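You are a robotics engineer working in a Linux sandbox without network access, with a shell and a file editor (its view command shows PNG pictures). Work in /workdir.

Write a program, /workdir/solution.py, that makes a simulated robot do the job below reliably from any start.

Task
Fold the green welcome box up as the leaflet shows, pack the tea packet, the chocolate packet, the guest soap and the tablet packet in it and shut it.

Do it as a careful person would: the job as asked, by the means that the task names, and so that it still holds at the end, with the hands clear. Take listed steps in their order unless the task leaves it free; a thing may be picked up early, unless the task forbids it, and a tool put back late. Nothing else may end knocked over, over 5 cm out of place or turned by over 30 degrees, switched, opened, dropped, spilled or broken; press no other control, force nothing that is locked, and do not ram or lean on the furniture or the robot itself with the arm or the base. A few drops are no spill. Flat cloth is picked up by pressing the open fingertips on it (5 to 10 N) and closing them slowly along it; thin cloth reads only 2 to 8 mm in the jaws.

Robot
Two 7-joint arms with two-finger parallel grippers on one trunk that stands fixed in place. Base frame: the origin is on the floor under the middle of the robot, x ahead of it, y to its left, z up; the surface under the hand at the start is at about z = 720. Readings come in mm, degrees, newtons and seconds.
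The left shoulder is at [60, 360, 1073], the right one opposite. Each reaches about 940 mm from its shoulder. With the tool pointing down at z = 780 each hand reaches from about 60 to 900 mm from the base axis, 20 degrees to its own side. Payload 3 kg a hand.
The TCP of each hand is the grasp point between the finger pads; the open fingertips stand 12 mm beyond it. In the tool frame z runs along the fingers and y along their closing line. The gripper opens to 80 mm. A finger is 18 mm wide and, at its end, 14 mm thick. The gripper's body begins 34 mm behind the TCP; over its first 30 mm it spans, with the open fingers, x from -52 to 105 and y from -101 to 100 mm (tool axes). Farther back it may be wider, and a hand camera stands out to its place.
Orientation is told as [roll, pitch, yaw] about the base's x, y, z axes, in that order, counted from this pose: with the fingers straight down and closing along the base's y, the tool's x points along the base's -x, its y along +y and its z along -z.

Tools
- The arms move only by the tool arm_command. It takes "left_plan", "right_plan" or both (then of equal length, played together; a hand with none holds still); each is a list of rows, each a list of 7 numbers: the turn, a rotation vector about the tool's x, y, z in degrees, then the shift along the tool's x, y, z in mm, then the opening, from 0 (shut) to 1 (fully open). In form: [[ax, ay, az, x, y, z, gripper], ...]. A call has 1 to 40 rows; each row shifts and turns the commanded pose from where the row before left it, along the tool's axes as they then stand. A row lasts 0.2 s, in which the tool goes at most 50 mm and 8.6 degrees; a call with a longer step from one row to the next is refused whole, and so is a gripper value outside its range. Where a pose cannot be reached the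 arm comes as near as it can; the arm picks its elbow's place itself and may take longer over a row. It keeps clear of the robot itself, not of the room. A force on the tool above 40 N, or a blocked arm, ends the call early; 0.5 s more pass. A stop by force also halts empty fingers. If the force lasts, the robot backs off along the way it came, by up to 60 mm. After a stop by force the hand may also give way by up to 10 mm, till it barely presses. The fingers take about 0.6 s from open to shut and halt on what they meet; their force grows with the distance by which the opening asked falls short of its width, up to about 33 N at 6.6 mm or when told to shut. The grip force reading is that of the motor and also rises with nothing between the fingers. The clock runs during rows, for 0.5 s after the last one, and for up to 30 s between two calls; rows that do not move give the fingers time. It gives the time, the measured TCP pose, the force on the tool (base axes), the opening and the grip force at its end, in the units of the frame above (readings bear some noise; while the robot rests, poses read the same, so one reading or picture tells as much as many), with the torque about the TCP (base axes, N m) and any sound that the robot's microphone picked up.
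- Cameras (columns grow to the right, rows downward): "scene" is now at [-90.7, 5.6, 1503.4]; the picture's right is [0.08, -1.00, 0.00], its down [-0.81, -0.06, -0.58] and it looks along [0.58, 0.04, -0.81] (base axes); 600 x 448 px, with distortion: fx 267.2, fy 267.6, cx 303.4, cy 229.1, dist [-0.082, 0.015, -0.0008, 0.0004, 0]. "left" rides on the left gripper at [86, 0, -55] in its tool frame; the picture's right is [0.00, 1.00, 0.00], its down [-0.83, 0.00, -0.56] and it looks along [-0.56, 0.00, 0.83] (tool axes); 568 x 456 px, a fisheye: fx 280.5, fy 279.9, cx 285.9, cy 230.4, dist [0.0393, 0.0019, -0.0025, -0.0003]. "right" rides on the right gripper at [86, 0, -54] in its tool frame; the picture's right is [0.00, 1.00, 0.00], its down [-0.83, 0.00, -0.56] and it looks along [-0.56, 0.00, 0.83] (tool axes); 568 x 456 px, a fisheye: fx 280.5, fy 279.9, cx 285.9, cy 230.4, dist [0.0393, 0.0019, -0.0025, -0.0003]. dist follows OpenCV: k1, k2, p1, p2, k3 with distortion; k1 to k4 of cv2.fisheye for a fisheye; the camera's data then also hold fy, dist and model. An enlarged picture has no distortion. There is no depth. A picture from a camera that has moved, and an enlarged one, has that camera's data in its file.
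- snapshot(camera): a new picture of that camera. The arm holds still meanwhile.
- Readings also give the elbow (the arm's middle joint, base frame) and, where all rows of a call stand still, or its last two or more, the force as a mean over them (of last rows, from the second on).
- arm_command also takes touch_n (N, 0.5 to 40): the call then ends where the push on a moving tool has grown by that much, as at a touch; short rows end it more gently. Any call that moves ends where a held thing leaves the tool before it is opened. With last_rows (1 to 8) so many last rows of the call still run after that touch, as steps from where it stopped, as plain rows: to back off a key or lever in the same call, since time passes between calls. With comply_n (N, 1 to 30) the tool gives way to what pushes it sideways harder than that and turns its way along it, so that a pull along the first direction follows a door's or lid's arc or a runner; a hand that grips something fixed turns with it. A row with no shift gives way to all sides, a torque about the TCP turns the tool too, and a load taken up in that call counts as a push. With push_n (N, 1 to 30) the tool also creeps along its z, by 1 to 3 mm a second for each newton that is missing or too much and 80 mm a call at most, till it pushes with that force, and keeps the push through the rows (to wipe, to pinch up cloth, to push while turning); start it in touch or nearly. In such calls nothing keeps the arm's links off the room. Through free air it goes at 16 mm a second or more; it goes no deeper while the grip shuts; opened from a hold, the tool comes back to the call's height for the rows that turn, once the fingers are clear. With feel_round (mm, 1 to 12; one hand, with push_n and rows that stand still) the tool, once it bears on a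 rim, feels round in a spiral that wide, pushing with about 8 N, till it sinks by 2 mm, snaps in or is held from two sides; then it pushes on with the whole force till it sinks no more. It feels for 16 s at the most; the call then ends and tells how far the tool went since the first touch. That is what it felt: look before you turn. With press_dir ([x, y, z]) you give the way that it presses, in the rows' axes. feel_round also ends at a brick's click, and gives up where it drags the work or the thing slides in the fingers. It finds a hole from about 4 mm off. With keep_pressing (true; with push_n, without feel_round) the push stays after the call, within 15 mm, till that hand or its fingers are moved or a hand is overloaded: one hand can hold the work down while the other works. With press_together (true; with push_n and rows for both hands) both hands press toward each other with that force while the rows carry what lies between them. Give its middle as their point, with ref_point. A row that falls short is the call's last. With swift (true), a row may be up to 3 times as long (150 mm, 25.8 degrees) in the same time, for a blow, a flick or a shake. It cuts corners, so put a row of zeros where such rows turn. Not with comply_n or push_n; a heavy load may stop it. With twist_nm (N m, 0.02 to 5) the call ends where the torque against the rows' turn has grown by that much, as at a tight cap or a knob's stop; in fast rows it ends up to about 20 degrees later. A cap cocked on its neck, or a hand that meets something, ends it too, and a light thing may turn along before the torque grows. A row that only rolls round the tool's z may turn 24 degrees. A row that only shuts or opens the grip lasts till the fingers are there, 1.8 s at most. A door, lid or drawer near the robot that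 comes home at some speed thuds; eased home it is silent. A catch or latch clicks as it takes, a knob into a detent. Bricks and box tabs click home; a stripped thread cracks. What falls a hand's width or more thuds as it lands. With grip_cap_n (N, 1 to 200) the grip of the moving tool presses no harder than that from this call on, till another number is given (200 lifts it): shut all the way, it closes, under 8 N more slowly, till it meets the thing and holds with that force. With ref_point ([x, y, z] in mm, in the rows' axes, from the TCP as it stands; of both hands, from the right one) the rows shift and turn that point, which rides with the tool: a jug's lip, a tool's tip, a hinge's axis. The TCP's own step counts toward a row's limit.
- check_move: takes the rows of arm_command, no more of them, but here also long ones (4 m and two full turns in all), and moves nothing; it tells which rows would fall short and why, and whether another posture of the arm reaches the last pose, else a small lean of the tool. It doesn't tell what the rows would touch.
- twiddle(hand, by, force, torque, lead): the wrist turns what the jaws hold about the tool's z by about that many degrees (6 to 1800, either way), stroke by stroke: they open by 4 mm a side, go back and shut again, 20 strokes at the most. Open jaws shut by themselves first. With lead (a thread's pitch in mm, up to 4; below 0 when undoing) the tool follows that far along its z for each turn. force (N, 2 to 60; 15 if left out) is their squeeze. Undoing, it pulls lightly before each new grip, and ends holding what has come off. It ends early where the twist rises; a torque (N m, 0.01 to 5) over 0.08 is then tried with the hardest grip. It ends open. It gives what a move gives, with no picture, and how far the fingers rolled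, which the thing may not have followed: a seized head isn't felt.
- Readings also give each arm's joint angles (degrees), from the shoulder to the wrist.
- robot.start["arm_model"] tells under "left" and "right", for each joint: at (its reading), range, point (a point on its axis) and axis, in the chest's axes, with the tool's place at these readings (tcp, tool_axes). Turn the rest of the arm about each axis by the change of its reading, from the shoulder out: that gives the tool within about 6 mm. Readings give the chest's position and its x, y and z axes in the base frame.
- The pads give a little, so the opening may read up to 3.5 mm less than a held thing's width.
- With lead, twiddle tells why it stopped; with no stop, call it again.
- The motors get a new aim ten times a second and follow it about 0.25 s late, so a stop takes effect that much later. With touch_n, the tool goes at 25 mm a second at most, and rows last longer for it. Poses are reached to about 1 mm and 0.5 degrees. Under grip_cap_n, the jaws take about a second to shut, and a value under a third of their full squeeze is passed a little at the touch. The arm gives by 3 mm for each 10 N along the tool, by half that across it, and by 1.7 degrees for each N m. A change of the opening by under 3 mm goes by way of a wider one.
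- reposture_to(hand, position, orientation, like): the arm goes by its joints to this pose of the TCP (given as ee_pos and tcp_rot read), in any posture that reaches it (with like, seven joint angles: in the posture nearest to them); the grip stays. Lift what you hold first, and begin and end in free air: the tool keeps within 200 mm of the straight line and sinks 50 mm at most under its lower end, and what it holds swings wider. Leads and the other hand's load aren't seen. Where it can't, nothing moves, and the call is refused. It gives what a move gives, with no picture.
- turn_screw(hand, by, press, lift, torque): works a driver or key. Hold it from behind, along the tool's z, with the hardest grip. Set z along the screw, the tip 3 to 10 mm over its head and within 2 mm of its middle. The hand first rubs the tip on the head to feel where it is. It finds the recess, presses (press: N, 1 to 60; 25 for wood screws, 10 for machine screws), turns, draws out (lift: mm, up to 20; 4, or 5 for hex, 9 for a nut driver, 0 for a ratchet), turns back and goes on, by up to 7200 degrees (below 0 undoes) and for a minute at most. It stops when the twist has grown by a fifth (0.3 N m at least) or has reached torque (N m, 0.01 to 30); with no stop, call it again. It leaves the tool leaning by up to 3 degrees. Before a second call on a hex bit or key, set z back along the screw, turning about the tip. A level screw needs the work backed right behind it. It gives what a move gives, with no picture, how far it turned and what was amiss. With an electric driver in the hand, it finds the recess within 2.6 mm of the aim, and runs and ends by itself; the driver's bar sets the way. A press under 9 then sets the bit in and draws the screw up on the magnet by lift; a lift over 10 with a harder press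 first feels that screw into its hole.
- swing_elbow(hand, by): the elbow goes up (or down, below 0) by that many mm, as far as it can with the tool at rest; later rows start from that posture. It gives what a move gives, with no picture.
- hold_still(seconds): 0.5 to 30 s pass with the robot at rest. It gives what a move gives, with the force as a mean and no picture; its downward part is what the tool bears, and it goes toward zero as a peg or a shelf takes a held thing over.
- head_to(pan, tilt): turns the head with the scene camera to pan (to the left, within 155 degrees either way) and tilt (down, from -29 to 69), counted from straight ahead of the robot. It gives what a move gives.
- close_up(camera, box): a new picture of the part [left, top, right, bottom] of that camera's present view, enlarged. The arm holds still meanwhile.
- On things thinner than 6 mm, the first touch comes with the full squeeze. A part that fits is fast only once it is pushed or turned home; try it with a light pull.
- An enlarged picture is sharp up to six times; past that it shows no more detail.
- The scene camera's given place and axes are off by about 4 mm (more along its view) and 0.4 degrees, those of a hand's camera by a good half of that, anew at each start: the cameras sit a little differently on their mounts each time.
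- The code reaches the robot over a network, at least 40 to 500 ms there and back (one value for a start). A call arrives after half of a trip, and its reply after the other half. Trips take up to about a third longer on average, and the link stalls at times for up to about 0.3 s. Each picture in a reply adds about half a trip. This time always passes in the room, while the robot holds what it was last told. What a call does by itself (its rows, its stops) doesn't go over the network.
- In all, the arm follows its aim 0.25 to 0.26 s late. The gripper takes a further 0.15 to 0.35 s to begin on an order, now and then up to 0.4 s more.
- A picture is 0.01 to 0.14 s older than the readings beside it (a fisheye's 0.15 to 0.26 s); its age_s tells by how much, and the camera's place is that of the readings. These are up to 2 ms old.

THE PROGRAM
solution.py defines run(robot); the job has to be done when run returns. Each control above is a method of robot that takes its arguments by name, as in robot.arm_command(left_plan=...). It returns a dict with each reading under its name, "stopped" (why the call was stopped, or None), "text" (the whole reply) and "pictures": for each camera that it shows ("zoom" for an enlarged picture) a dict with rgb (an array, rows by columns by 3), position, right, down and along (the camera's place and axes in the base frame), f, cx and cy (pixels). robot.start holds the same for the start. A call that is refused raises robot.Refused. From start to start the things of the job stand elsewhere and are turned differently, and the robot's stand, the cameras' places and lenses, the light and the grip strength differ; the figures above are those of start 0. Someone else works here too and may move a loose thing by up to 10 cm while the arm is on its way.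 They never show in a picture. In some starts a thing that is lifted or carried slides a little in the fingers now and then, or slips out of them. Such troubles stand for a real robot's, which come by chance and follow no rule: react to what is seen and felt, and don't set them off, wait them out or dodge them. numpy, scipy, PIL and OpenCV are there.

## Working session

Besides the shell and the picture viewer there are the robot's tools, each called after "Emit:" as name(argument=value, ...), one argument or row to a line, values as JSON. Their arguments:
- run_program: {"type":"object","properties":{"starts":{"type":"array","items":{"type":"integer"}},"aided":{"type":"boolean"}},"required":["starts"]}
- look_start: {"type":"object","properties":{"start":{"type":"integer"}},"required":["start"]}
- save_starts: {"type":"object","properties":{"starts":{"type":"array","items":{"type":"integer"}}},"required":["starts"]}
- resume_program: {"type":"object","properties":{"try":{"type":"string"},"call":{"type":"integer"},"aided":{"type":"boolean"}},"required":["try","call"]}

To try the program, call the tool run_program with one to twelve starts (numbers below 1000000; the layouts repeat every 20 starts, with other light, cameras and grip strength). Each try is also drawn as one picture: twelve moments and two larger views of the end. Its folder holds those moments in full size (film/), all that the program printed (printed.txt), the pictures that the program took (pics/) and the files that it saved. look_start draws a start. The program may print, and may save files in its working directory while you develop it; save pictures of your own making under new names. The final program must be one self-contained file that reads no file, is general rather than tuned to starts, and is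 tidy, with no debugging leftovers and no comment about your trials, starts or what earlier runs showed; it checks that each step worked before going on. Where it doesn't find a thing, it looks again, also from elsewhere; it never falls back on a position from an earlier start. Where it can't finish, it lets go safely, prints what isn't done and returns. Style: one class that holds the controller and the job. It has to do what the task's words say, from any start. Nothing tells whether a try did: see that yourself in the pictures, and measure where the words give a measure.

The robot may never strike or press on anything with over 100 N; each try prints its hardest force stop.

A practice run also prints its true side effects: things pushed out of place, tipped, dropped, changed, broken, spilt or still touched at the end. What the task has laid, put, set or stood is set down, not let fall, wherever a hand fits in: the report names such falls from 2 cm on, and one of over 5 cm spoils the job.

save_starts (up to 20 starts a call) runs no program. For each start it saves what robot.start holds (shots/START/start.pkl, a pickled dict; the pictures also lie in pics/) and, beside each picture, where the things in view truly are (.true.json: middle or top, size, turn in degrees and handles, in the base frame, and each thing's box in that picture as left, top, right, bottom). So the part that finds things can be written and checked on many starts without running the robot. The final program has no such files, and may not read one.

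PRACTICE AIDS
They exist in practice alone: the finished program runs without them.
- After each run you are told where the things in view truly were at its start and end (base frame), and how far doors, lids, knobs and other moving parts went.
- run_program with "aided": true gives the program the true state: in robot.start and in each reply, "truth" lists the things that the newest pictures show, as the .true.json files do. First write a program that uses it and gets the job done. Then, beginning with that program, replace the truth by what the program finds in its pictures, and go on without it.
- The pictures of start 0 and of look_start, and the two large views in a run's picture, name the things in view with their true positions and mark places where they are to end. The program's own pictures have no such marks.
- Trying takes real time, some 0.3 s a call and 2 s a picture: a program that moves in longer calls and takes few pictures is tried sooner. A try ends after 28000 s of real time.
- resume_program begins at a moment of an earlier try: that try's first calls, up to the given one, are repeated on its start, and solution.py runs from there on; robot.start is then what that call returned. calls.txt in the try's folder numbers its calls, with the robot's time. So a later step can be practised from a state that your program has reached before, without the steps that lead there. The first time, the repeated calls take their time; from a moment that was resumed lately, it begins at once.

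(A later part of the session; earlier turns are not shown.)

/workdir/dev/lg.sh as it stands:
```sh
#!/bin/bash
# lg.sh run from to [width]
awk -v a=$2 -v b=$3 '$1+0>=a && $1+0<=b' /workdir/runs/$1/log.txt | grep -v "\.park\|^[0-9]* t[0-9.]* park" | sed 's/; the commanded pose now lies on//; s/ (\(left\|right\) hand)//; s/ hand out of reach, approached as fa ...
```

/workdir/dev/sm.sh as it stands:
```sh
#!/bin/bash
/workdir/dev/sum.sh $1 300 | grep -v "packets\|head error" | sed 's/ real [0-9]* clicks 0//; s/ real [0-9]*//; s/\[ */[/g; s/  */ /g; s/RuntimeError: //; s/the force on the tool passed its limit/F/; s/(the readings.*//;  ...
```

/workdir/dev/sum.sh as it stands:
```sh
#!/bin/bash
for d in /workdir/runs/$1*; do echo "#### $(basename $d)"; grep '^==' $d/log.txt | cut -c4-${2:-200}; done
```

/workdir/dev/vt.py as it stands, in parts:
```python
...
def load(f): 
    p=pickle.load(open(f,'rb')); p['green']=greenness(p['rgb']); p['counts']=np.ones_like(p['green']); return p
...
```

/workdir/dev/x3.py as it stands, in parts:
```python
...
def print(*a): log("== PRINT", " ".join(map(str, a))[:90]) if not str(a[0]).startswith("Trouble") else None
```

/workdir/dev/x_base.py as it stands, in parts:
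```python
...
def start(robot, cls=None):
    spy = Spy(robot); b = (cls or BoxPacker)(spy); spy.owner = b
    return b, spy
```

Emit:
run_program(
  starts=[21,25,27],
  aided=true,
)

```text
start 21: the program ran to its end; ended at 473 s after 204 calls; force stops 0; side effects: none; picture: runs/091_start21/film.png
truly, at the start (base frame, mm): green welcome box middle [361.0, 70.0, 721.0], turned -114.0 degrees; tea packet middle [567.0, 378.0, 731.0], turned 121.0 degrees; green welcome box inside top [364.0, 68.0, 723.0], turned -114.0 degrees; chocolate packet middle [639.0, 247.0, 728.0], turned 138.0 degrees; guest soap middle [503.0, -205.0, 729.0], turned 59.0 degrees; tablet packet middle [530.0, -331.0, 729.0], turned -112.0 degrees; green welcome box left inner wall middle [439.0, 246.0, 721.0], turned to 0.0 degrees (shut 90.0, open 0.0); green welcome box left wall top middle [426.0, 217.0, 721.0], turned to 0.0 degrees (shut 90.0, open 0.0); green welcome box left outer wall middle [413.0, 187.0, 721.0], turned to -0.0 degrees (shut 90.0, open 0.0); green welcome box right lid wing middle [473.0, -99.0, 721.0], turned to 0.0 degrees (shut 90.0, open 0.0); green welcome box left back ear middle [487.0, 145.0, 721.0], turned to 0.0 degrees (shut 90.0, open 0.0); welcome box leaflet middle [769.0, -225.0, 853.0], turned -104.0 degrees; green welcome box left front ear middle [332.0, 214.0, 721.0], turned to -0.0 degrees (shut 90.0, open 0.0); green welcome box tuck flap middle [590.0, -32.0, 721.0], turned to -0.0 degrees (shut 90.0, open 0.0); green welcome box lid middle [516.0, 1.0, 721.0], turned to -0.0 degrees (shut 90.0, open 0.0); green welcome box right back ear middle [389.0, -74.0, 721.0], turned to 0.0 degrees (shut 90.0,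 open 0.0)
truly, at the end (base frame, mm): green welcome box middle [361.0, 1.0, 721.0], turned -92.0 degrees; tea packet middle [567.0, 378.0, 731.0], turned 121.0 degrees; green welcome box inside top [365.0, 1.0, 723.0], turned -92.0 degrees; chocolate packet middle [675.0, 335.0, 728.0], turned -180.0 degrees; guest soap middle [434.0, -335.0, 729.0], turned 0.0 degrees; tablet packet middle [530.0, -331.0, 729.0], turned -112.0 degrees; green welcome box right lid wing middle [432.0, -110.0, 835.0], turned to 1.2 degrees (shut 90.0, open 0.0); green welcome box left lid wing middle [439.0, 107.0, 835.0], turned to 0.0 degrees (shut 90.0, open 0.0); green welcome box tuck flap middle [443.0, -2.0, 914.0], turned to 1.5 degrees (shut 90.0, open 0.0); green welcome box left back ear middle [428.0, 119.0, 749.0], turned to -1.1 degrees (shut 90.0, open 0.0); green welcome box right back ear middle [420.0, -121.0, 749.0], turned to -1.1 degrees (shut 90.0, open 0.0); green welcome box left inner wall middle [367.0, 194.0, 722.0], turned to 0.0 degrees (shut 90.0, open 0.0); green welcome box right inner wall middle [355.0, -192.0, 722.0], turned to 0.6 degrees (shut 90.0, open 0.0); green welcome box left wall top middle [366.0, 162.0, 722.0], turned to 0.0 degrees (shut 90.0, open 0.0); green welcome box right wall top middle [356.0, -160.0, 722.0], turned to -0.7 degrees (shut 90.0, open 0.0); green welcome box lid middle [435.0, -2.0, 834.0], turned to 5.7 degrees (shut 90.0, open 0.0)
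truly, parts that move: green welcome box left inner wall turns from 90 (shut) to 0 (open) degrees: 0 at the start, 0 to 0 on the way, 0 at the end; green welcome box left wall top turns from 90 (shut) to 0 (open) degrees: 0 at the start, 0 to 0 on the way, 0 at the end; green welcome box left outer wall turns from 90 (shut) to 0 (open) degrees: -0 at the start, -0 to -0 on the way, 0 at the end; green welcome box right lid wing turns from 90 (shut) to 0 (open) degrees: 0 at the start, 0 to 1.4 on the way, 1.2 at the end; green welcome box left back ear turns from 90 (shut) to 0 (open) degrees: 0 at the start, -1.1 to 0 on the way, -1.1 at the end; green welcome box left front ear turns from 90 (shut) to 0 (open) degrees: -0 at the start, -0 to 1.4 on the way, 0 at the end; green welcome box tuck flap turns from 90 (shut) to 0 (open) degrees: -0 at the start, -0 to 4.5 on the way, 1.5 at the end; green welcome box lid turns from 90 (shut) to 0 (open) degrees: -0 at the start, -0 to 16.8 on the way, 5.7 at the end

start 25: the program ran to its end; ended at 1172 s after 461 calls; force stops 3, the hardest at 41 N; side effects: none; picture: runs/091_start25/film.png
truly, at the start (base frame, mm): green welcome box middle [442.0, 71.0, 721.0], turned -75.0 degrees; tea packet middle [597.0, 321.0, 731.0], turned -56.0 degrees; green welcome box inside top [446.0, 72.0, 723.0], turned -75.0 degrees; chocolate packet middle [723.0, 310.0, 728.0], turned 63.0 degrees; guest soap middle [610.0, -280.0, 729.0], turned 101.0 degrees; tablet packet middle [581.0, -175.0, 729.0], turned 103.0 degrees; welcome box leaflet middle [859.0, -75.0, 853.0], turned -101.0 degrees; green welcome box left back ear middle [493.0, 208.0, 721.0], turned to 0.0 degrees (shut 90.0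, open 0.0); green welcome box left wall top middle [400.0, 226.0, 721.0], turned to 0.0 degrees (shut 90.0, open 0.0); green welcome box left outer wall middle [409.0, 194.0, 721.0], turned to -0.0 degrees (shut 90.0, open 0.0); green welcome box left inner wall middle [392.0, 257.0, 721.0], turned to 0.0 degrees (shut 90.0, open 0.0); green welcome box left lid wing middle [579.0, 220.0, 721.0], turned to 0.0 degrees (shut 90.0, open 0.0); green welcome box right lid wing middle [636.0, 10.0, 721.0], turned to 0.0 degrees (shut 90.0, open 0.0); green welcome box right inner wall middle [492.0, -116.0, 721.0], turned to 0.0 degrees (shut 90.0, open 0.0); green welcome box back wall middle [525.0, 93.0, 721.0], turned to -0.0 degrees (shut 90.0, open 0.0); green welcome box right back ear middle [555.0, -23.0, 721.0], turned to 0.0 degrees (shut 90.0, open 0.0)
truly, at the end (base frame, mm): green welcome box middle [669.0, -364.0, 721.0], turned 90.0 degrees; tea packet middle [590.0, 335.0, 731.0], turned 0.0 degrees; green welcome box inside top [665.0, -364.0, 723.0], turned 90.0 degrees; chocolate packet middle [723.0, 310.0, 728.0], turned 63.0 degrees; guest soap middle [571.0, -331.0, 729.0], turned 1.0 degrees; tablet packet middle [501.0, -336.0, 729.0], turned 0.0 degrees; green welcome box tuck flap middle [539.0, -365.0, 902.0], turned to 1.3 degrees (shut 90.0, open 0.0); green welcome box right lid wing middle [566.0, -256.0, 827.0], turned to 0.6 degrees (shut 90.0, open 0.0); green welcome box lid middle [567.0, -365.0, 826.0], turned to 5.0 degrees (shut 90.0, open 0.0); green welcome box left lid wing middle [567.0, -474.0, 827.0], turned to -1.1 degrees (shut 90.0, open 0.0); green welcome box right back ear middle [621.0, -264.0, 757.0], turned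 to 77.1 degrees (shut 90.0, open 0.0); green welcome box back wall middle [599.0, -365.0, 748.0], turned to 64.2 degrees (shut 90.0, open 0.0); green welcome box right inner wall middle [667.0, -180.0, 758.0], turned to 3.7 degrees (shut 90.0, open 0.0); green welcome box left back ear middle [622.0, -467.0, 757.0], turned to 72.5 degrees (shut 90.0, open 0.0); green welcome box right wall top middle [667.0, -206.0, 737.0], turned to 21.8 degrees (shut 90.0, open 0.0); green welcome box right outer wall middle [668.0, -237.0, 728.0], turned to 13.6 degrees (shut 90.0, open 0.0)
truly, parts that move: green welcome box left back ear turns from 90 (shut) to 0 (open) degrees: 0 at the start, -1.1 to 134.3 on the way, 72.5 at the end; green welcome box left wall top turns from 90 (shut) to 0 (open) degrees: 0 at the start, -0.5 to 14 on the way, 6.7 at the end; green welcome box left outer wall turns from 90 (shut) to 0 (open) degrees: -0 at the start, -0 to 84.1 on the way, 21.5 at the end; green welcome box left inner wall turns from 90 (shut) to 0 (open) degrees: 0 at the start, 0 to 6.9 on the way, 1.1 at the end; green welcome box left lid wing turns from 90 (shut) to 0 (open) degrees: 0 at the start, -1.3 to 0 on the way, -1.1 at the end; green welcome box right lid wing turns from 90 (shut) to 0 (open) degrees: 0 at the start, 0 to 0.9 on the way, 0.6 at the end; green welcome box right inner wall turns from 90 (shut) to 0 (open) degrees: 0 at the start, 0 to 15.1 on the way, 3.7 at the end; green welcome box back wall turns from 90 (shut) to 0 (open) degrees: -0 at the start, -0.1 to 88.6 on the way, 64.2 at the end

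start 27: the program ran to its end; ended at 935 s after 395 calls; force stops 1, the hardest at 40 N; side effects: none; picture: runs/091_start27/film.png
truly, at the start (base frame, mm): green welcome box middle [641.0, 92.0, 721.0], turned 92.0 degrees; tea packet middle [540.0, 380.0, 731.0], turned 142.0 degrees; green welcome box inside top [637.0, 92.0, 723.0], turned 92.0 degrees; chocolate packet middle [645.0, 400.0, 728.0], turned -111.0 degrees; guest soap middle [526.0, -193.0, 729.0], turned -166.0 degrees; tablet packet middle [615.0, -268.0, 729.0], turned -122.0 degrees; green welcome box left back ear middle [560.0, -30.0, 721.0], turned to 0.0 degrees (shut 90.0, open 0.0); green welcome box right inner wall middle [634.0, 285.0, 721.0], turned to 0.0 degrees (shut 90.0, open 0.0); green welcome box left inner wall middle [647.0, -101.0, 721.0], turned to 0.0 degrees (shut 90.0, open 0.0); green welcome box left wall top middle [646.0, -69.0, 721.0], turned to 0.0 degrees (shut 90.0, open 0.0); green welcome box right wall top middle [636.0, 253.0, 721.0], turned to 0.0 degrees (shut 90.0, open 0.0); green welcome box left lid wing middle [473.0, -22.0, 721.0], turned to 0.0 degrees (shut 90.0, open 0.0); green welcome box left outer wall middle [645.0, -36.0, 721.0], turned to -0.0 degrees (shut 90.0, open 0.0); green welcome box right outer wall middle [637.0, 220.0, 721.0], turned to -0.0 degrees (shut 90.0, open 0.0); green welcome box right back ear middle [552.0, 209.0, 721.0], turned to 0.0 degrees (shut 90.0, open 0.0); green welcome box right front ear middle [721.0, 215.0, 721.0], turned to -0.0 degrees (shut 90.0, open 0.0)
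truly, at the end (base frame, mm): green welcome box middle [481.0, -5.0, 721.0], turned -92.0 degrees; tea packet middle [533.0, 405.0, 731.0], turned -179.0 degrees; green welcome box inside top [485.0, -5.0, 723.0], turned -92.0 degrees; chocolate packet middle [645.0, 400.0, 728.0], turned -111.0 degrees; guest soap middle [522.0, -335.0, 729.0], turned -179.0 degrees; tablet packet middle [613.0, -334.0, 729.0], turned -178.0 degrees; green welcome box left inner wall middle [487.0, 162.0, 785.0], turned to 11.2 degrees (shut 90.0, open 0.0); green welcome box right lid wing middle [570.0, -117.0, 830.0], turned to 0.6 degrees (shut 90.0, open 0.0); green welcome box left lid wing middle [578.0, 100.0, 830.0], turned to 0.0 degrees (shut 90.0, open 0.0); green welcome box left wall top middle [486.0, 144.0, 758.0], turned to 9.3 degrees (shut 90.0, open 0.0); green welcome box right inner wall middle [475.0, -196.0, 732.0], turned to 5.1 degrees (shut 90.0, open 0.0); green welcome box right wall top middle [476.0, -166.0, 723.0], turned to 12.5 degrees (shut 90.0, open 0.0); green welcome box right front ear middle [434.0, -105.0, 756.0], turned to 75.8 degrees (shut 90.0, open 0.0); green welcome box right back ear middle [521.0, -107.0, 756.0], turned to 76.8 degrees (shut 90.0, open 0.0); green welcome box left front ear middle [441.0, 98.0, 756.0], turned to 74.8 degrees (shut 90.0, open 0.0); green welcome box left outer wall middle [485.0, 117.0, 739.0], turned to 35.5 degrees (shut 90.0, open 0.0)
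truly, parts that move: green welcome box left back ear turns from 90 (shut) to 0 (open) degrees: 0 at the start, -1.1 to 134.4 on the way, 76.1 at the end; green welcome box right inner wall turns from 90 (shut) to 0 (open) degrees: 0 at the start, 0 to 5.8 on the way, 5.1 at the end; green welcome box left inner wall turns from 90 (shut) to 0 (open) degrees: 0 at the start, 0 to 27.2 on the way, 11.2 at the end; green welcome box left wall top turns from 90 (shut) to 0 (open) degrees: 0 at the start, -0.5 to 23 on the way, 9.3 at the end; green welcome box right wall top turns from 90 (shut) to 0 (open) degrees: 0 at the start, -0.7 to 13.3 on the way, 12.5 at the end; green welcome box left lid wing turns from 90 (shut) to 0 (open) degrees: 0 at the start, 0 to 0.1 on the way, 0 at the end; green welcome box left outer wall turns from 90 (shut) to 0 (open) degrees: -0 at the start, -0 to 69.9 on the way, 35.5 at the end; green welcome box right outer wall turns from 90 (shut) to 0 (open) degrees: -0 at the start, -0.1 to 2.5 on the way, 0.4 at the end
```

```bash
cd /workdir/dev; ./sm.sh 091 | awk '/####/{p=0;print} /the back/{p=1} p'
```

```text
#### 091_start21
fold the back wall #107 t244 | see [363.8 2. -1.3] err [1.8 1. -0.3] back 77/?, lid 9/6
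make room #134 t311 | TROUBLE the arm cannot get there
 see [364.2 2.1 -1.3] err [2.2 1.1 -0.3] 
make room #145 t338 | TROUBLE the arm cannot get there
 see [364.3 2.1 -1.3] err [2.3 1.1 -0.3] 
make room #155 t363 | TROUBLE the arm cannot get there
 see [364.2 2.2 -1.4] err [2.2 1.2 -0.4] 
make room #165 t386 | TROUBLE the arm cannot get there
 see [364.2 2.4 -1.5] err [2.2 1.4 -0.5] 
make room #176 t409 | TROUBLE the arm cannot get there
 see [364.7 2.3 -1.4] err [2.7 1.3 -0.4] 
make room #186 t431 | TROUBLE the arm cannot get there
 see [364.1 2.2 -1.4] err [2.1 1.2 -0.4] 
make room #194 t451 | TROUBLE the arm cannot get there
 see [363.2 2. -1.8] err [2.2 1. 0.2] 
PRINT Not done: make room, fold the left ears, fold the right ears, raise the left wall, raise t
END t473
#### 091_start25
fold the back wall #154 t369 | see [409.9 0.3 0.3] err [1.9 0.3 0.3] back 81/?
make room #181 t439 | see [465.3 0.1 0.2] err [1.3 0.1 0.2] 
fold the left ears #193 t473 | see [466.4 0.5 0.2] err [1.4 0.5 0.2] front 67/?, back 73/?, Lfronte 79/76, Lbackea 80/77
fold the right ears #213 t532 | see [467.7 0.3 0.2] err [1.7 1.3 0.2] Rfronte 75/76, Rbackea 78/77
raise the left wall #233 t597 | TROUBLE the arm cannot get there
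 see [469.3 0.4 0.5] err [1.3 0.4 0.5] 
raise the left wall #258 t657 | TROUBLE the arm cannot get there
 see [472.7 0.5 0.3] err [1.7 0.5 0.3] 
raise the left wall #283 t713 | see [475.5 -0.1 0.4] err [1.5 -0.1 0.4] Louter 43/44, Ltop 5/7
raise the right wall #311 t785 | see [479.6 0.7 1.2] err [1.6 0.7 0.2] Router 23/?, Rtop 18/23, Rinner 14/5
roll in the right wall #339 t858 | TROUBLE stopped in row 3 (right hand): F at 40 N 
 see [484. 0.4 1.5] err [1. 0.4 0.5] front 74/?, Louter 33/34, Router 18/?, Rtop 17/23, Rinner 13/5
raise the right wall #371 t927 | see [486. 0.7 1.4] err [1. 0.7 0.4] front 68/?, Router 37/38, Rtop 17/23, Rinner 14/5
roll in the right wall #399 t1000 | TROUBLE stopped in row 5 (right hand): F at 41 N 
 see [598.9 -202. 19.4] err [178.9 18. -4.6] front 61/47, back 67/68, lid 6/6, Lfronte 78/69, Louter 68/?, Linner 13/?, Rfronte 81/68, Rbackea 57/77, Rwing 21/1, Router 15/12, Rtop 1/22
make room #439 t1089 | TROUBLE stopped (right hand): the arm was blocked (hand on something outside); the commanded pose is now the measured one
 see [578.3 -222. 27.7] err [163.3 1. 1.7] front 62/47, back 35/67, lid 34/6, Lfronte 81/69, Rfronte 82/66, Rbackea 44/77, Rwing 37/1, Router 9/13, Rtop -2/22
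fold the back wall #445 t1126 | TROUBLE the arm cannot get there
 see [670.4 -360.3 0.9] err [1.4 3.7 -179.1] front 75/?, back 81/64, lid 87/5, Lbackea 79/72, Louter 20/?, Rbackea 65/77, Rwing 41/1, Router 18/14, Rtop 4/22, Rinner 9/4
PRINT Not done: raise the left wall, raise the right wall, roll in the right wall, roll in the l
END t1164
#### 091_start27
fold the back wall #157 t364 | see [408.4 -0.2 0.1] err [2.4 1.8 0.1] back 79/?
make room #184 t428 | see [465.5 -0.9 -0.3] err [2.5 1.1 -0.3] front 69/?
fold the left ears #196 t459 | see [466.5 -0.8 -0.6] err [2.5 1.2 -0.6] back 73/?, Lfronte 79/75, Lbackea 80/76
fold the right ears #216 t512 | see [467.5 -1.8 -0.6] err [1.5 1.2 -0.6] Rfronte 79/76, Rbackea 80/77
raise the left wall #236 t573 | TROUBLE the arm cannot get there
 see [470.4 -2.5 -1.3] err [2.4 1.5 -0.3] 
raise the left wall #261 t626 | see [471.8 -3.2 -1.8] err [0.8 0.8 0.2] Linner 6/8
raise the left wall #289 t691 | see [474.6 -4. -2.1] err [1.6 1. -0.1] Louter 35/?, Ltop 11/10, Linner 11/11
raise the right wall #317 t758 | TROUBLE the arm cannot get there
 see [477.8 -3.5 -1.7] err [1.8 0.5 0.3] 
raise the right wall #342 t813 | see [481.3 -3.7 -1.9] err [1.3 1.3 0.1] Rtop 8/10
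raise the right wall #370 t880 | TROUBLE the arm cannot get there
 see [482.9 -4.4 -2. ] err [1.9 0.6 -0. ] Rinner 9/5
PRINT Not done: raise the right wall, roll in the right wall, roll in the left wall, pack the te
END t935
```

```bash
cd /workdir/dev; ./lg.sh 091_start21 135 140 230; echo; ./lg.sh 091_start25 234 254 210; echo; ./lg.sh 091_start25 296 306 190; echo;  ./lg.sh 091_start25 326 334 190
```

```text
135 reposture r[419.8 -190.1 1010.5] F[1 0 0] g80.0 J[137 68 -115 156 74 70 -115] li:6 B(362,1,-1)
136 reach r[-61.8 -63.2 166.7] F[-1 -1 0] g38.3 J[164 84 -90 162 98 70 -90] LIMIT1 right: row 5 (row 5: joint 1 at its end (1 is at the shoulder); short by 35.0 mm and 0.0 degrees) bawa:78 frwa:76 li:6 B(362,1,-1)
137 withdraw r[-61.6 -63.2 166.8] F[0 0 0] g38.3 LIMIT1 bawa:78 frwa:76 li:6 B(362,1,-1)
138 withdraw r[-61.8 -64.7 173.8] F[0 0 0] g38.3 LIMIT1 right: row 1 (row 1: joint 1, 2 at its end (1 is at the shoulder); short by 7.0 mm and 0.0 degrees) bawa:78 frwa:76 li:6 B(362,1,-1)
139 withdraw r[-62.1 -64.9 173.3] F[0 0 0] g38.3 LIMIT1 bawa:78 frwa:76 li:6 B(362,1,-1)
140 withdraw r[-66.3 -70.2 201.1] F[0 0 0] g38.3 LIMIT1 right: row 3 (row 3: joint 1, 2 at its end (1 is at the shoulder); short by 15.0 mm and 0.0 degrees) bawa:78 frwa:76 li:6 B(362,1,-1)

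234 reposture r[419.6 -189.7 1009.7] F[0 0 0] g80.2 J[159 44 -127 161 60 39 -108] li:6 ribaea:77 rifrea:76 B(466,-1,0)
235 reach r[-89.5 -46 95.4] F[0 0 -1] g37.5 J[133 50 -69 147 104 29 -113] bawa:71 frwa:69 lefrea:76 li:6 ribaea:77 rifrea:76 B(466,-1,0)
236 pinch_front r[-66.9 -46 31.2] F[1 -1 0] g37.5 bawa:71 frwa:69 lefrea:76 li:6 ribaea:77 rifrea:76 B(466,-1,0)
237 pinch_front r[-65 -45.5 23.7] F[0 -1 0] g37.5 bawa:71 frwa:69 lebaea:77 lefrea:76 li:6 ribaea:77 rifrea:76 B(466,-1,0)
238 pinch_front r[-64.7 -45.6 23.8] F[0 0 -1] g2.6 bawa:71 frwa:69 lebaea:77 lefrea:76 li:6 ribaea:77 rifrea:76 B(468,0,0)
239 reposture l[457.6 259.5 1009.7] F[-1 0 0] g79.8 J[-25 -24 39 147 17 54 -97] bawa:71 frwa:69 lebaea:77 lefrea:76 li:6 ribaea:77 rifrea:76 B(467,0,0)
240 reach l[-10 236.2 26.3] F[0 -1 -1] g21.9 J[-15 26 24 146 -44 16 -48] bawa:70 frwa:69 lefrea:76 ribaea:77 rifrea:76 B(467,0,0)
241 touch_table l[-10.2 235.7 5.4] F[0 0 0] g21.9 bawa:70 frwa:69 lefrea:76 ribaea:77 rifrea:76 B(467,0,0)
242 touch_table l[-9.1 235.5 4.6] F[0 1 0] g21.9 bawa:70 frwa:69 lefrea:76 ribaea:77 rifrea:76 B(467,0,0)
243 touch_table l[-9.8 235.7 1 ] F[0 0 0] g21.8 STOP 7: F touch bawa:70 frwa:69 lefrea:76 ribaea:77 rifrea:76 B(467,0,0)
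244 press r[-64.6 -45.5 23.1] F[-4 0 13] g2.6 bawa:70 frwa:69 lefrea:76 ribaea:77 rifrea:76 B(468,0,0)
245 lift_edge l[-9.3 233.4 1.2] F[-1 -1 1] g21.9 bawa:70 frwa:69 lefrea:76 ribaea:77 rifrea:76 B(468,0,0)
246 lift_edge l[-9.4 232.1 1.3] F[1 4 0] g21.9 bawa:70 frwa:69 lefrea:76 ribaea:77 rifrea:76 B(468,0,0)
247 lift_edge l[-9 232 1.4] F[1 4 0] g21.9 bawa:70 frwa:69 lefrea:76 ribaea:77 rifrea:76 B(468,-1,0)
248 lift_edge l[-8.5 230.5 6.1] F[2 3 0] g22.1 left: row 3 (row 3: the arm can't take that pose from this posture; short by 1.0 mm and 2.0 degrees) bawa:70 frwa:69 lefrea:76 ribaea:77 rifrea:76 B(468,-1,0)
249 withdraw l[-8.7 230.5 5.8] F[1 3 0] g22.0 bawa:70 frwa:69 lefrea:76 ribaea:77 rifrea:76 B(468,-1,0)
250 withdraw l[-21.9 231.2 75.3] F[0 -1 -1] g21.6 bawa:70 frwa:69 lefrea:76 ribaea:77 rifrea:76 B(468,-1,0)
252 reposture l[469.5 289.5 1010.7] F[0 0 0] g21.6 J[11 -18 -2 148 -1 50 10] bawa:70 frwa:69 lebaea:77 lefrea:76 li:6 ribaea:77 rifrea:76 B(468,-1,0)
253 ease r[-63.8 -45.7 23.3] F[0 -1 4] g2.6 bawa:70 frwa:69 lebaea:77 lefrea:76 li:6 ribaea:77 rifrea:76 B(468,0,0)
254 withdraw r[-63.8 -45.5 23.3] F[0 -1 0] g37.6 bawa:70 frwa:70 lebaea:77 lefrea:76 li:6 ribaea:77 rifrea:76 B(468,0,0)

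296 lift_edge l[-9.7 231.9 1.5] F[1 5 0] g21.6 bawa:70 frwa:69 lefrea:75 ribaea:77 rifrea:76 B(473,0,0)
297 lift_edge l[-9 232 1.2] F[1 5 1] g21.6 bawa:70 frwa:69 lefrea:75 ribaea:77 rifrea:76 B(473,0,0)
298 lift_edge l[-7.4 230.2 9.9] F[2 1 0] g21.5 bawa:70 frwa:69 lefrea:75 leinwa:3 leouwa:4 lewato:3 ribaea:77 rifrea:76 B(474,-1,0)
299 lift_edge l[-9.4 229.6 8.7] F[0 4 0] g22.0 bawa:70 frwa:69 lefrea:75 leinwa:3 leouwa:3 lewato:4 ribaea:77 rifrea:76 B(474,-1,0)
300 t761.7 raise_side l[-10.7 100.9 117.5] F[0 2 0] g22.0 frwa:69 lebaea:87 lefrea:87 leinwa:7 leouwa:84 lewato:14 ribaea:77 rifrea:76 B(474,-1,0)
301 wait frwa:69 lebaea:87 lefrea:87 leinwa:6 leouwa:84 lewato:13 ribaea:77 rifrea:76 B(474,-1,0)
302 t767.5 raise_side l[-10.4 191 81.7] F[0 0 0] g22.1 frwa:69 lebaea:77 lefrea:76 leouwa:45 lewato:7 ribaea:77 rifrea:76 B(474,-1,0)
303 t768.7 raise_side l[-0.4 221.1 110.7] F[0 0 0] g22.1 bawa:70 frwa:69 leouwa:45 lewato:7 ribaea:77 rifrea:76 B(474,-1,0)
304 ease r[-63.6 -45.5 23.3] F[0 0 3] g2.7 bawa:70 frwa:69 leouwa:45 lewato:7 ribaea:77 rifrea:76 B(474,-1,0)
305 withdraw r[-63.6 -44.3 22.2] F[0 1 0] g37.6 bawa:70 frwa:69 leouwa:44 lewato:7 ribaea:77 rifrea:76 B(474,0,0)
306 withdraw r[-92 -58.8 95.9] F[0 0 1] g37.6 frwa:69 lebaea:77 lefrea:76 leouwa:44 lewato:7 ribaea:77 rifrea:76 B(474,0,0)

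326 lift_edge r[-8.7 -230.7 8.6] F[0 0 0] g21.7 frwa:69 lebaea:77 lefrea:76 leouwa:44 lewato:7 rifrea:76 B(478,2,1)
327 lift_edge r[-9 -230.9 9.1] F[0 -6 1] g21.7 frwa:69 lebaea:77 lefrea:76 leouwa:44 lewato:7 rifrea:76 B(478,2,1)
328 t833.8 raise_side r[-11.1 -101 118.8] F[0 -2 2] g21.5 frwa:69 lefrea:76 leouwa:44 lewato:7 ribaea:78 rifrea:77 riinwa:15 riouwa:62 riwato:45 B(478,2,1)
329 wait frwa:69 lefrea:76 leouwa:44 lewato:7 ribaea:78 rifrea:77 riinwa:15 riouwa:62 riwato:45 B(478,2,1)
330 t839.6 raise_side r[-10.4 -192.2 81.3] F[1 -1 2] g21.1 frwa:69 lebaea:77 lefrea:76 leouwa:44 lewato:7 ribaea:77 rifrea:76 riinwa:12 riouwa:15 riwato:39 B(478,2,1)
331 t840.9 raise_side r[0.7 -221.4 109.5] F[1 0 -1] g21.6 bawa:70 frwa:69 lebaea:77 lefrea:76 leouwa:44 lewato:7 riinwa:5 riouwa:26 riwato:23 B(478,1,1)
332 ease l[-63.2 45.7 23 ] F[1 2 3] g2.7 bawa:70 frwa:70 lebaea:77 lefrea:76 leouwa:44 lewato:7 riinwa:5 riouwa:26 riwato:23 B(478,1,1)
333 withdraw l[-63.1 44.8 22 ] F[0 0 1] g37.5 bawa:70 frwa:70 lebaea:77 lefrea:76 leouwa:44 lewato:7 riinwa:5 riouwa:26 riwato:23 B(478,0,1)
334 withdraw l[-90.7 58.5 95.4] F[0 0 0] g37.5 frwa:70 lefrea:76 leouwa:44 lewato:7 rifrea:76 riinwa:5 riouwa:26 riwato:23 B(478,0,1)
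```

```bash
cd /workdir/dev; ./lg.sh 091_start25 340 368 190; echo; ./lg.sh 091_start25 414 436 190
```

```text
340 reposture l[420 190.3 1009.9] F[0 -1 0] g37.5 J[-1 -32 28 162 41 34 83] lebaea:77 lefrea:76 leouwa:44 lewato:7 riinwa:5 riwato:23 B(478,0,1)
341 reach l[-83.5 75.6 112.6] F[1 0 -1] g35.8 J[17 11 28 160 24 -10 109] bawa:70 frwa:70 lebaea:77 lefrea:76 leouwa:44 lewato:7 li:6 rifrea:76 B(478,0,1)
342 brace l[-61.3 68.9 26.6] F[0 0 0] g35.8 bawa:70 frwa:70 lebaea:77 lefrea:76 leouwa:44 lewato:7 li:6 rifrea:76 B(478,0,1)
343 brace l[-62.5 67.8 26.5] F[0 -1 0] g35.8 bawa:70 frwa:70 lebaea:77 lefrea:76 leouwa:44 lewato:7 li:6 rifrea:76 B(478,0,1)
344 brace l[-63.2 68.2 26.8] F[0 0 0] g7.1 bawa:70 frwa:70 lebaea:77 lefrea:76 leouwa:44 lewato:7 li:6 rifrea:76 B(481,0,0)
345 brace l[-62.3 75.7 21.8] F[-1 0 0] g7.1 bawa:70 frwa:70 lebaea:77 lefrea:76 leouwa:44 lewato:7 li:6 rifrea:76 B(481,0,0)
346 brace l[-60.8 74.5 16.8] F[0 1 0] g7.1 STOP 9: F touch bawa:70 frwa:69 lebaea:77 lefrea:76 leouwa:44 lewato:7 li:6 rifrea:76 B(481,0,0)
347 brace l[-60.3 74.4 17.9] F[1 1 2] g2.6 bawa:70 frwa:75 lebaea:77 lefrea:76 leouwa:44 lewato:7 li:6 rifrea:76 B(480,1,1)
348 brace l[-57.8 74.9 18.4] F[1 0 0] g2.6 bawa:70 frwa:84 lebaea:77 lefrea:78 leouwa:40 lewato:7 li:6 rifrea:76 B(481,2,2)
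349 reposture r[543.6 -247.3 1009.8] F[1 0 0] g21.6 J[12 -4 1 133 0 51 12] bawa:70 frwa:84 lebaea:77 lefrea:78 leouwa:40 lewato:7 li:6 rifrea:76 B(481,2,2)
350 reach r[59.7 -200.9 260.5] F[0 0 0] g0.0 J[15 -1 4 132 0 49 17] bawa:71 frwa:84 lebaea:77 lefrea:78 leouwa:39 lewato:7 li:6 rifrea:76 B(480,2,2)
351 brace r[160.1 -50 190.2] F[0 -1 -1] g0.0 bawa:71 frwa:84 lebaea:77 lefrea:78 leouwa:39 lewato:7 li:6 B(480,2,2)
352 brace r[52 -50.5 196.2] F[0 1 0] g0.0 bawa:87 frwa:84 lebaea:82 lefrea:78 leouwa:38 lewato:7 li:10 B(480,2,1)
353 brace l[-55.1 74.1 19.8] F[-1 1 4] g2.6 bawa:88 frwa:90 lebaea:82 lefrea:84 leouwa:35 lewato:7 li:10 tufl:3 B(481,1,1,t1)
354 press l[-54.5 73.1 18.3] F[-2 1 8] g2.6 bawa:88 frwa:90 lebaea:82 lefrea:85 leouwa:34 lewato:7 li:10 tufl:3 B(482,0,1)
355 brace r[99.2 -50.9 195.5] F[0 0 0] g0.0 bawa:88 frwa:90 lebaea:82 lefrea:85 leouwa:34 lewato:7 li:7 B(482,-1,1)
356 brace r[0 -201.2 258.4] F[1 0 0] g0.0 bawa:88 frwa:90 lebaea:82 lefrea:85 leouwa:34 lewato:7 li:7 rifrea:75 B(483,-1,1)
358 reposture r[470.4 -289.6 1010.2] F[0 0 0] g0.0 J[11 -18 -1 148 0 50 10] bawa:88 frwa:90 lebaea:82 lefrea:85 leouwa:34 lewato:7 li:7 rifrea:75 B(482,-1,1)
359 reposture r[476 -259.1 1009.9] F[0 0 1] g0.0 J[-26 -19 33 146 38 55 -20] bawa:88 frwa:90 lebaea:82 lefrea:85 leouwa:34 lewato:7 li:7 rifrea:76 B(482,-1,1)
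360 reach r[-10 -264.1 34.9] F[-1 0 0] g51.9 J[-22 25 32 148 37 11 -31] bawa:88 frwa:90 lebaea:82 lefrea:85 leouwa:34 lewato:7 riinwa:5 riwato:23 B(483,0,1)
361 t910.2 roll_side r[-10.1 -254.4 14 ] F[0 0 0] g51.9 STOP 3: F passed its limit at 40 N (the reading bawa:83 frwa:90 lebaea:78 lefrea:85 leouwa:34 lewato:7 riinwa:5 riouwa:12 riwato:23 B(
362 withdraw r[-10.2 -254.3 13.9] F[-1 -1 0] g51.9 bawa:79 frwa:90 lebaea:77 lefrea:85 leouwa:34 lewato:7 riinwa:5 riouwa:12 riwato:23 B(483,0,1)
363 withdraw r[-9.5 -277.9 78.8] F[0 1 1] g51.9 bawa:78 frwa:90 lebaea:77 lefrea:85 leouwa:34 lewato:7 riinwa:5 riwato:23 B(483,0,1)
365 reposture r[469.8 -289.7 1010.2] F[0 -1 0] g51.9 J[12 -18 -2 148 -1 50 10] bawa:77 frwa:90 lebaea:77 lefrea:85 leouwa:34 lewato:7 li:6 rifrea:77 B(483,0,1)
366 ease l[-53.4 72.6 18.4] F[-3 1 9] g2.6 bawa:77 frwa:90 lebaea:77 lefrea:85 leouwa:34 lewato:7 li:6 rifrea:77 B(483,0,1)
367 withdraw l[-53.4 72.9 18 ] F[0 2 2] g35.8 bawa:77 frwa:85 lebaea:76 lefrea:82 leouwa:34 lewato:7 li:6 rifrea:76 B(483,0,1)
368 withdraw l[-51.7 90.9 84.6] F[0 0 0] g35.8 bawa:76 frwa:75 lebaea:76 lefrea:76 leouwa:34 lewato:7 li:6 B(483,0,1)

414 press l[-55.2 74 18.2] F[-7 2 14] g2.8 bawa:88 frwa:90 lebaea:77 lefrea:74 leouwa:10 lewato:7 li:9 tufl:3 B(487,0,1)
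415 brace r[99.5 -50.6 196.1] F[1 0 -1] g0.0 bawa:88 frwa:90 lebaea:77 lefrea:75 leouwa:10 lewato:7 li:7 B(488,0,1)
416 brace r[1 -199.5 260 ] F[1 0 0] g0.0 bawa:88 frwa:90 lebaea:78 lefrea:75 leouwa:10 lewato:7 li:7 rifrea:75 B(488,0,1)
418 reposture r[470.4 -289.5 1010.3] F[0 0 0] g0.0 J[11 -18 -1 148 0 50 10] bawa:88 frwa:90 lebaea:78 lefrea:75 leouwa:10 lewato:7 li:7 rifrea:75 B(488,0,1)
419 reposture r[482.5 -259.3 1009.8] F[0 -1 1] g0.0 J[-26 -18 32 145 37 55 -19] bawa:88 frwa:90 lebaea:78 lefrea:75 leouwa:10 lewato:7 li:7 rifrea:75 B(488,0,1)
420 reach r[-9.6 -254.1 64.5] F[0 0 -1] g51.9 J[-22 20 33 148 35 16 -26] bawa:88 frwa:90 lebaea:78 lefrea:75 leouwa:10 lewato:7 riinwa:5 riwato:23 B(488,0,1)
421 t1055.7 roll_side r[-10.1 -239.4 36 ] F[0 -2 2] g51.3 bawa:88 frwa:91 lebaea:78 lefrea:76 leouwa:9 lewato:7 riinwa:9 riwato:32 B(488,0,1)
422 t1061.8 roll_side r[-10 -76.5 63.1] F[1 0 0] g48.9 frwa:91 lebaea:77 lefrea:76 leouwa:9 lewato:7 ribaea:78 rifrea:76 riouwa:9 riwato:22 B(489,0,1)
423 t1063.8 roll_side r[-5.7 -79.5 46.1] F[-2 -3 36] g37.7 frwa:92 lebaea:76 lefrea:75 lewato:7 ribaea:78 rifrea:76 riwato:22 B(489,0,1)
424 t1065.6 roll_side r[-4.6 -80.5 40.3] F[-1 5 4] g27.3 STOP 5: F passed its limit at 41 N (the reading frwa:92 lebaea:76 lefrea:75 leouwa:5 lewato:7 ribaea:77 rifrea:88 riouwa:12 riwato:22
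425 withdraw r[-3.4 -77.2 40.8] F[0 17 -5] g49.2 the left forearm leant on something, up to 36 N bawa:79 frwa:90 lebaea:76 lefrea:76 leouwa:9 lewato:7 ribaea:77 rifrea:75 riouwa:9 riwato:22 
426 withdraw r[-2.3 -77.3 41.2] F[0 15 -3] g49.5 STOP 2: the arm was blocked (forearm on the oth the right forearm leant on something, up to 40 N bawa:78 frwa:90 lebaea:76 lefrea:76 leouwa:1
427 withdraw r[0.8 -77.7 40.9] F[1 17 -1] g49.2 STOP 1: the arm was blocked (forearm on the othe the left forearm leant on something, up to 45 N bawa:76 frwa:90 lebaea:76 lefrea:76 leouwa:12
428 withdraw r[3.1 -77.3 41 ] F[2 16 -1] g49.4 the left forearm leant on something, up to 46 N bawa:76 frwa:90 lebaea:76 lefrea:76 leouwa:13 lewato:7 ribaea:77 rifrea:73 riouwa:11 riwato:22 
429 withdraw r[4.3 -76.9 41.6] F[2 14 0] g49.6 STOP 1: the arm was blocked (forearm on the oth the left forearm leant on something, up to 40 N frwa:89 lebaea:76 lefrea:76 leouwa:13 lewato:7 
430 ease l[-39 77.7 18.3] F[-1 -14 3] g2.7 STOP 2: the arm was blocked (forearm on the othe the left forearm leant on something, up to 44 N frwa:89 lebaea:76 lefrea:76 leouwa:13 lewato:7 rib
431 withdraw l[-38.7 77.3 18.1] F[0 0 0] g35.8 the left forearm leant on something, up to 39 N bawa:74 frwa:89 lebaea:76 lefrea:70 leouwa:10 lewato:7 ribaea:77 rifrea:82 riouwa:11 riwato:22 
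432 withdraw l[-40 94.7 85.5] F[0 1 0] g35.8 bawa:74 frwa:89 lebaea:76 lefrea:69 leouwa:9 ribaea:77 rifrea:81 riouwa:12 riwato:22 B(496,-4,1)
434 reposture l[470.5 290.4 1009.7] F[0 0 0] g35.8 J[12 -18 -2 148 -1 50 10] bawa:74 frwa:89 lefrea:69 li:6 ribaea:77 rifrea:81 riinwa:4 riouwa:12 riwato:22 B(496,-4,1)
436 reposture r[470 -289.9 1009.7] F[1 0 -2] g51.5 J[11 -18 -2 148 -1 50 10] bawa:68 frwa:47 lefrea:69 li:6 ribaea:77 rifrea:65 riinwa:4 riouwa:12 riwato:22 B(413,-222,27,t46)
```

```bash
cd /workdir/dev; python3 - <<'E'
import pickle,numpy as np
np.set_printoptions(precision=2,suppress=True,linewidth=200)
S=pickle.load(open('/workdir/shots/0/start.pkl','rb'))
m=S['arm_model']['left']
for k in m: print(k,np.array(m[k]).tolist())
E
head -c 600 ../runs/091_start25/calls.txt; grep -n "forearm\|other arm" ../runs/0[89]*/log.txt | grep -o "^[^ ]* \|(row [0-9]*: [^;]*\|blocked ([^)]*" | paste - - | awk '{print}' | cut -c1-110 | awk -F: '{k=$1; if(k!=p)print; p=k}' | head -20
```

```text
at [10.1, -17.53, 8.56, 139.33, 3.03, 58.05, 16.67]
range [[-164.0, 164.0], [-99.0, 99.0], [-164.0, 164.0], [6.0, 174.0], [-164.0, 164.0], [-33.0, 179.0], [-209.0, 119.0]]
point [[60.0, 360.0, 0.0], [60.0, 360.0, 0.0], [-33.7, 376.7, 301.3], [40.8, 351.0, 325.9], [393.4, 240.8, 192.6], [393.4, 240.8, 192.6], [477.7, 215.6, 85.6]]
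axis [[0.0, 0.0, -1.0], [0.1754, 0.9845, 0.0], [0.2965, -0.0528, -0.9536], [0.3132, 0.9486, 0.0448], [-0.8129, 0.2434, 0.5292], [0.2868, 0.958, -0.0001], [0.0001, 0.0001, 1.0]]
slides [False, False, False, False, False, False, False]
tcp [477.7, 215.6, -14.4]
tool_axes [[-1.0, -0.0001, 0.0001], [-0.0001, 1.0, -0.0001], [-0.0001, -0.0001, -1.0]]
1 1.5 s reposture_to
2 4.0 s reposture_to
3 5.4 s head_to
4 5.7 s snapshot
5 6.1 s close_up
6 7.3 s close_up
7 10.4 s arm_command
8 10.7 s close_up
9 16.9 s arm_command
10 17.2 s close_up
11 20.4 s reposture_to
12 20.8 s close_up
13 23.6 s reposture_to
14 25.1 s reposture_to
15 26.7 s reposture_to
16 28.3 s reposture_to
17 28.6 s close_up
18 29.1 s close_up
19 51.9 s arm_command
20 52.2 s close_up
21 54.5 s arm_command
22 56.2 s arm_command
23 58.0 s arm_command
24 58.4 s close_up
25 60.9 s arm_command
26 63.7 s arm_command
27 65.1 s arm_command
28 66.9 s arm_command
29 70.5 s arm_command
30 7../runs/081_start21/log.txt:104:86 	(row 9: the arm would meet the other arm
../runs/081_start23/log.txt:184:150 	blocked (forearm on someth the right forearm leant on something, up to 32
../runs/081_start27/log.txt:285:243 	blocked (forearm on someth the right forearm leant on something, up to 32
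../runs/081_start30/log.txt:154:125 	blocked (forearm on someth the right forearm leant on something, up to 69
../runs/083_start23/log.txt:172:152 	(row 31: the arm would meet the other arm
../runs/083_start25/log.txt:46:39 	../runs/083_start25/log.txt:182:156 
(row 30: the arm would meet the other arm	../runs/083_start25/log.txt:183:157 
(row 1: the arm would meet the other arm	../runs/083_start25/log.txt:211:183 
(row 31: the arm would meet the other arm	../runs/083_start25/log.txt:212:184 
(row 1: the arm would meet the other arm	../runs/083_start25/log.txt:240:210 
(row 30: the arm would meet the other arm	../runs/083_start25/log.txt:241:211 
(row 1: the arm would meet the other arm	../runs/083_start27/log.txt:210:185 
(row 30: the arm would meet the other arm	../runs/083_start27/log.txt:211:186 
(row 1: the arm would meet the other arm	../runs/083_start27/log.txt:239:212 
(row 30: the arm would meet the other arm	../runs/083_start27/log.txt:240:213 
(row 1: the arm would meet the other arm	../runs/083_start27/log.txt:268:239 
(row 29: the arm would meet the other arm	../runs/083_start27/log.txt:269:240 
(row 1: the arm would meet the other arm	../runs/084_start25/log.txt:48:44 
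(row 27: the arm would meet the other arm	../runs/084_start25/log.txt:76:69 
(row 26: the arm would meet the other arm	../runs/087_start21/log.txt:162:144 
```

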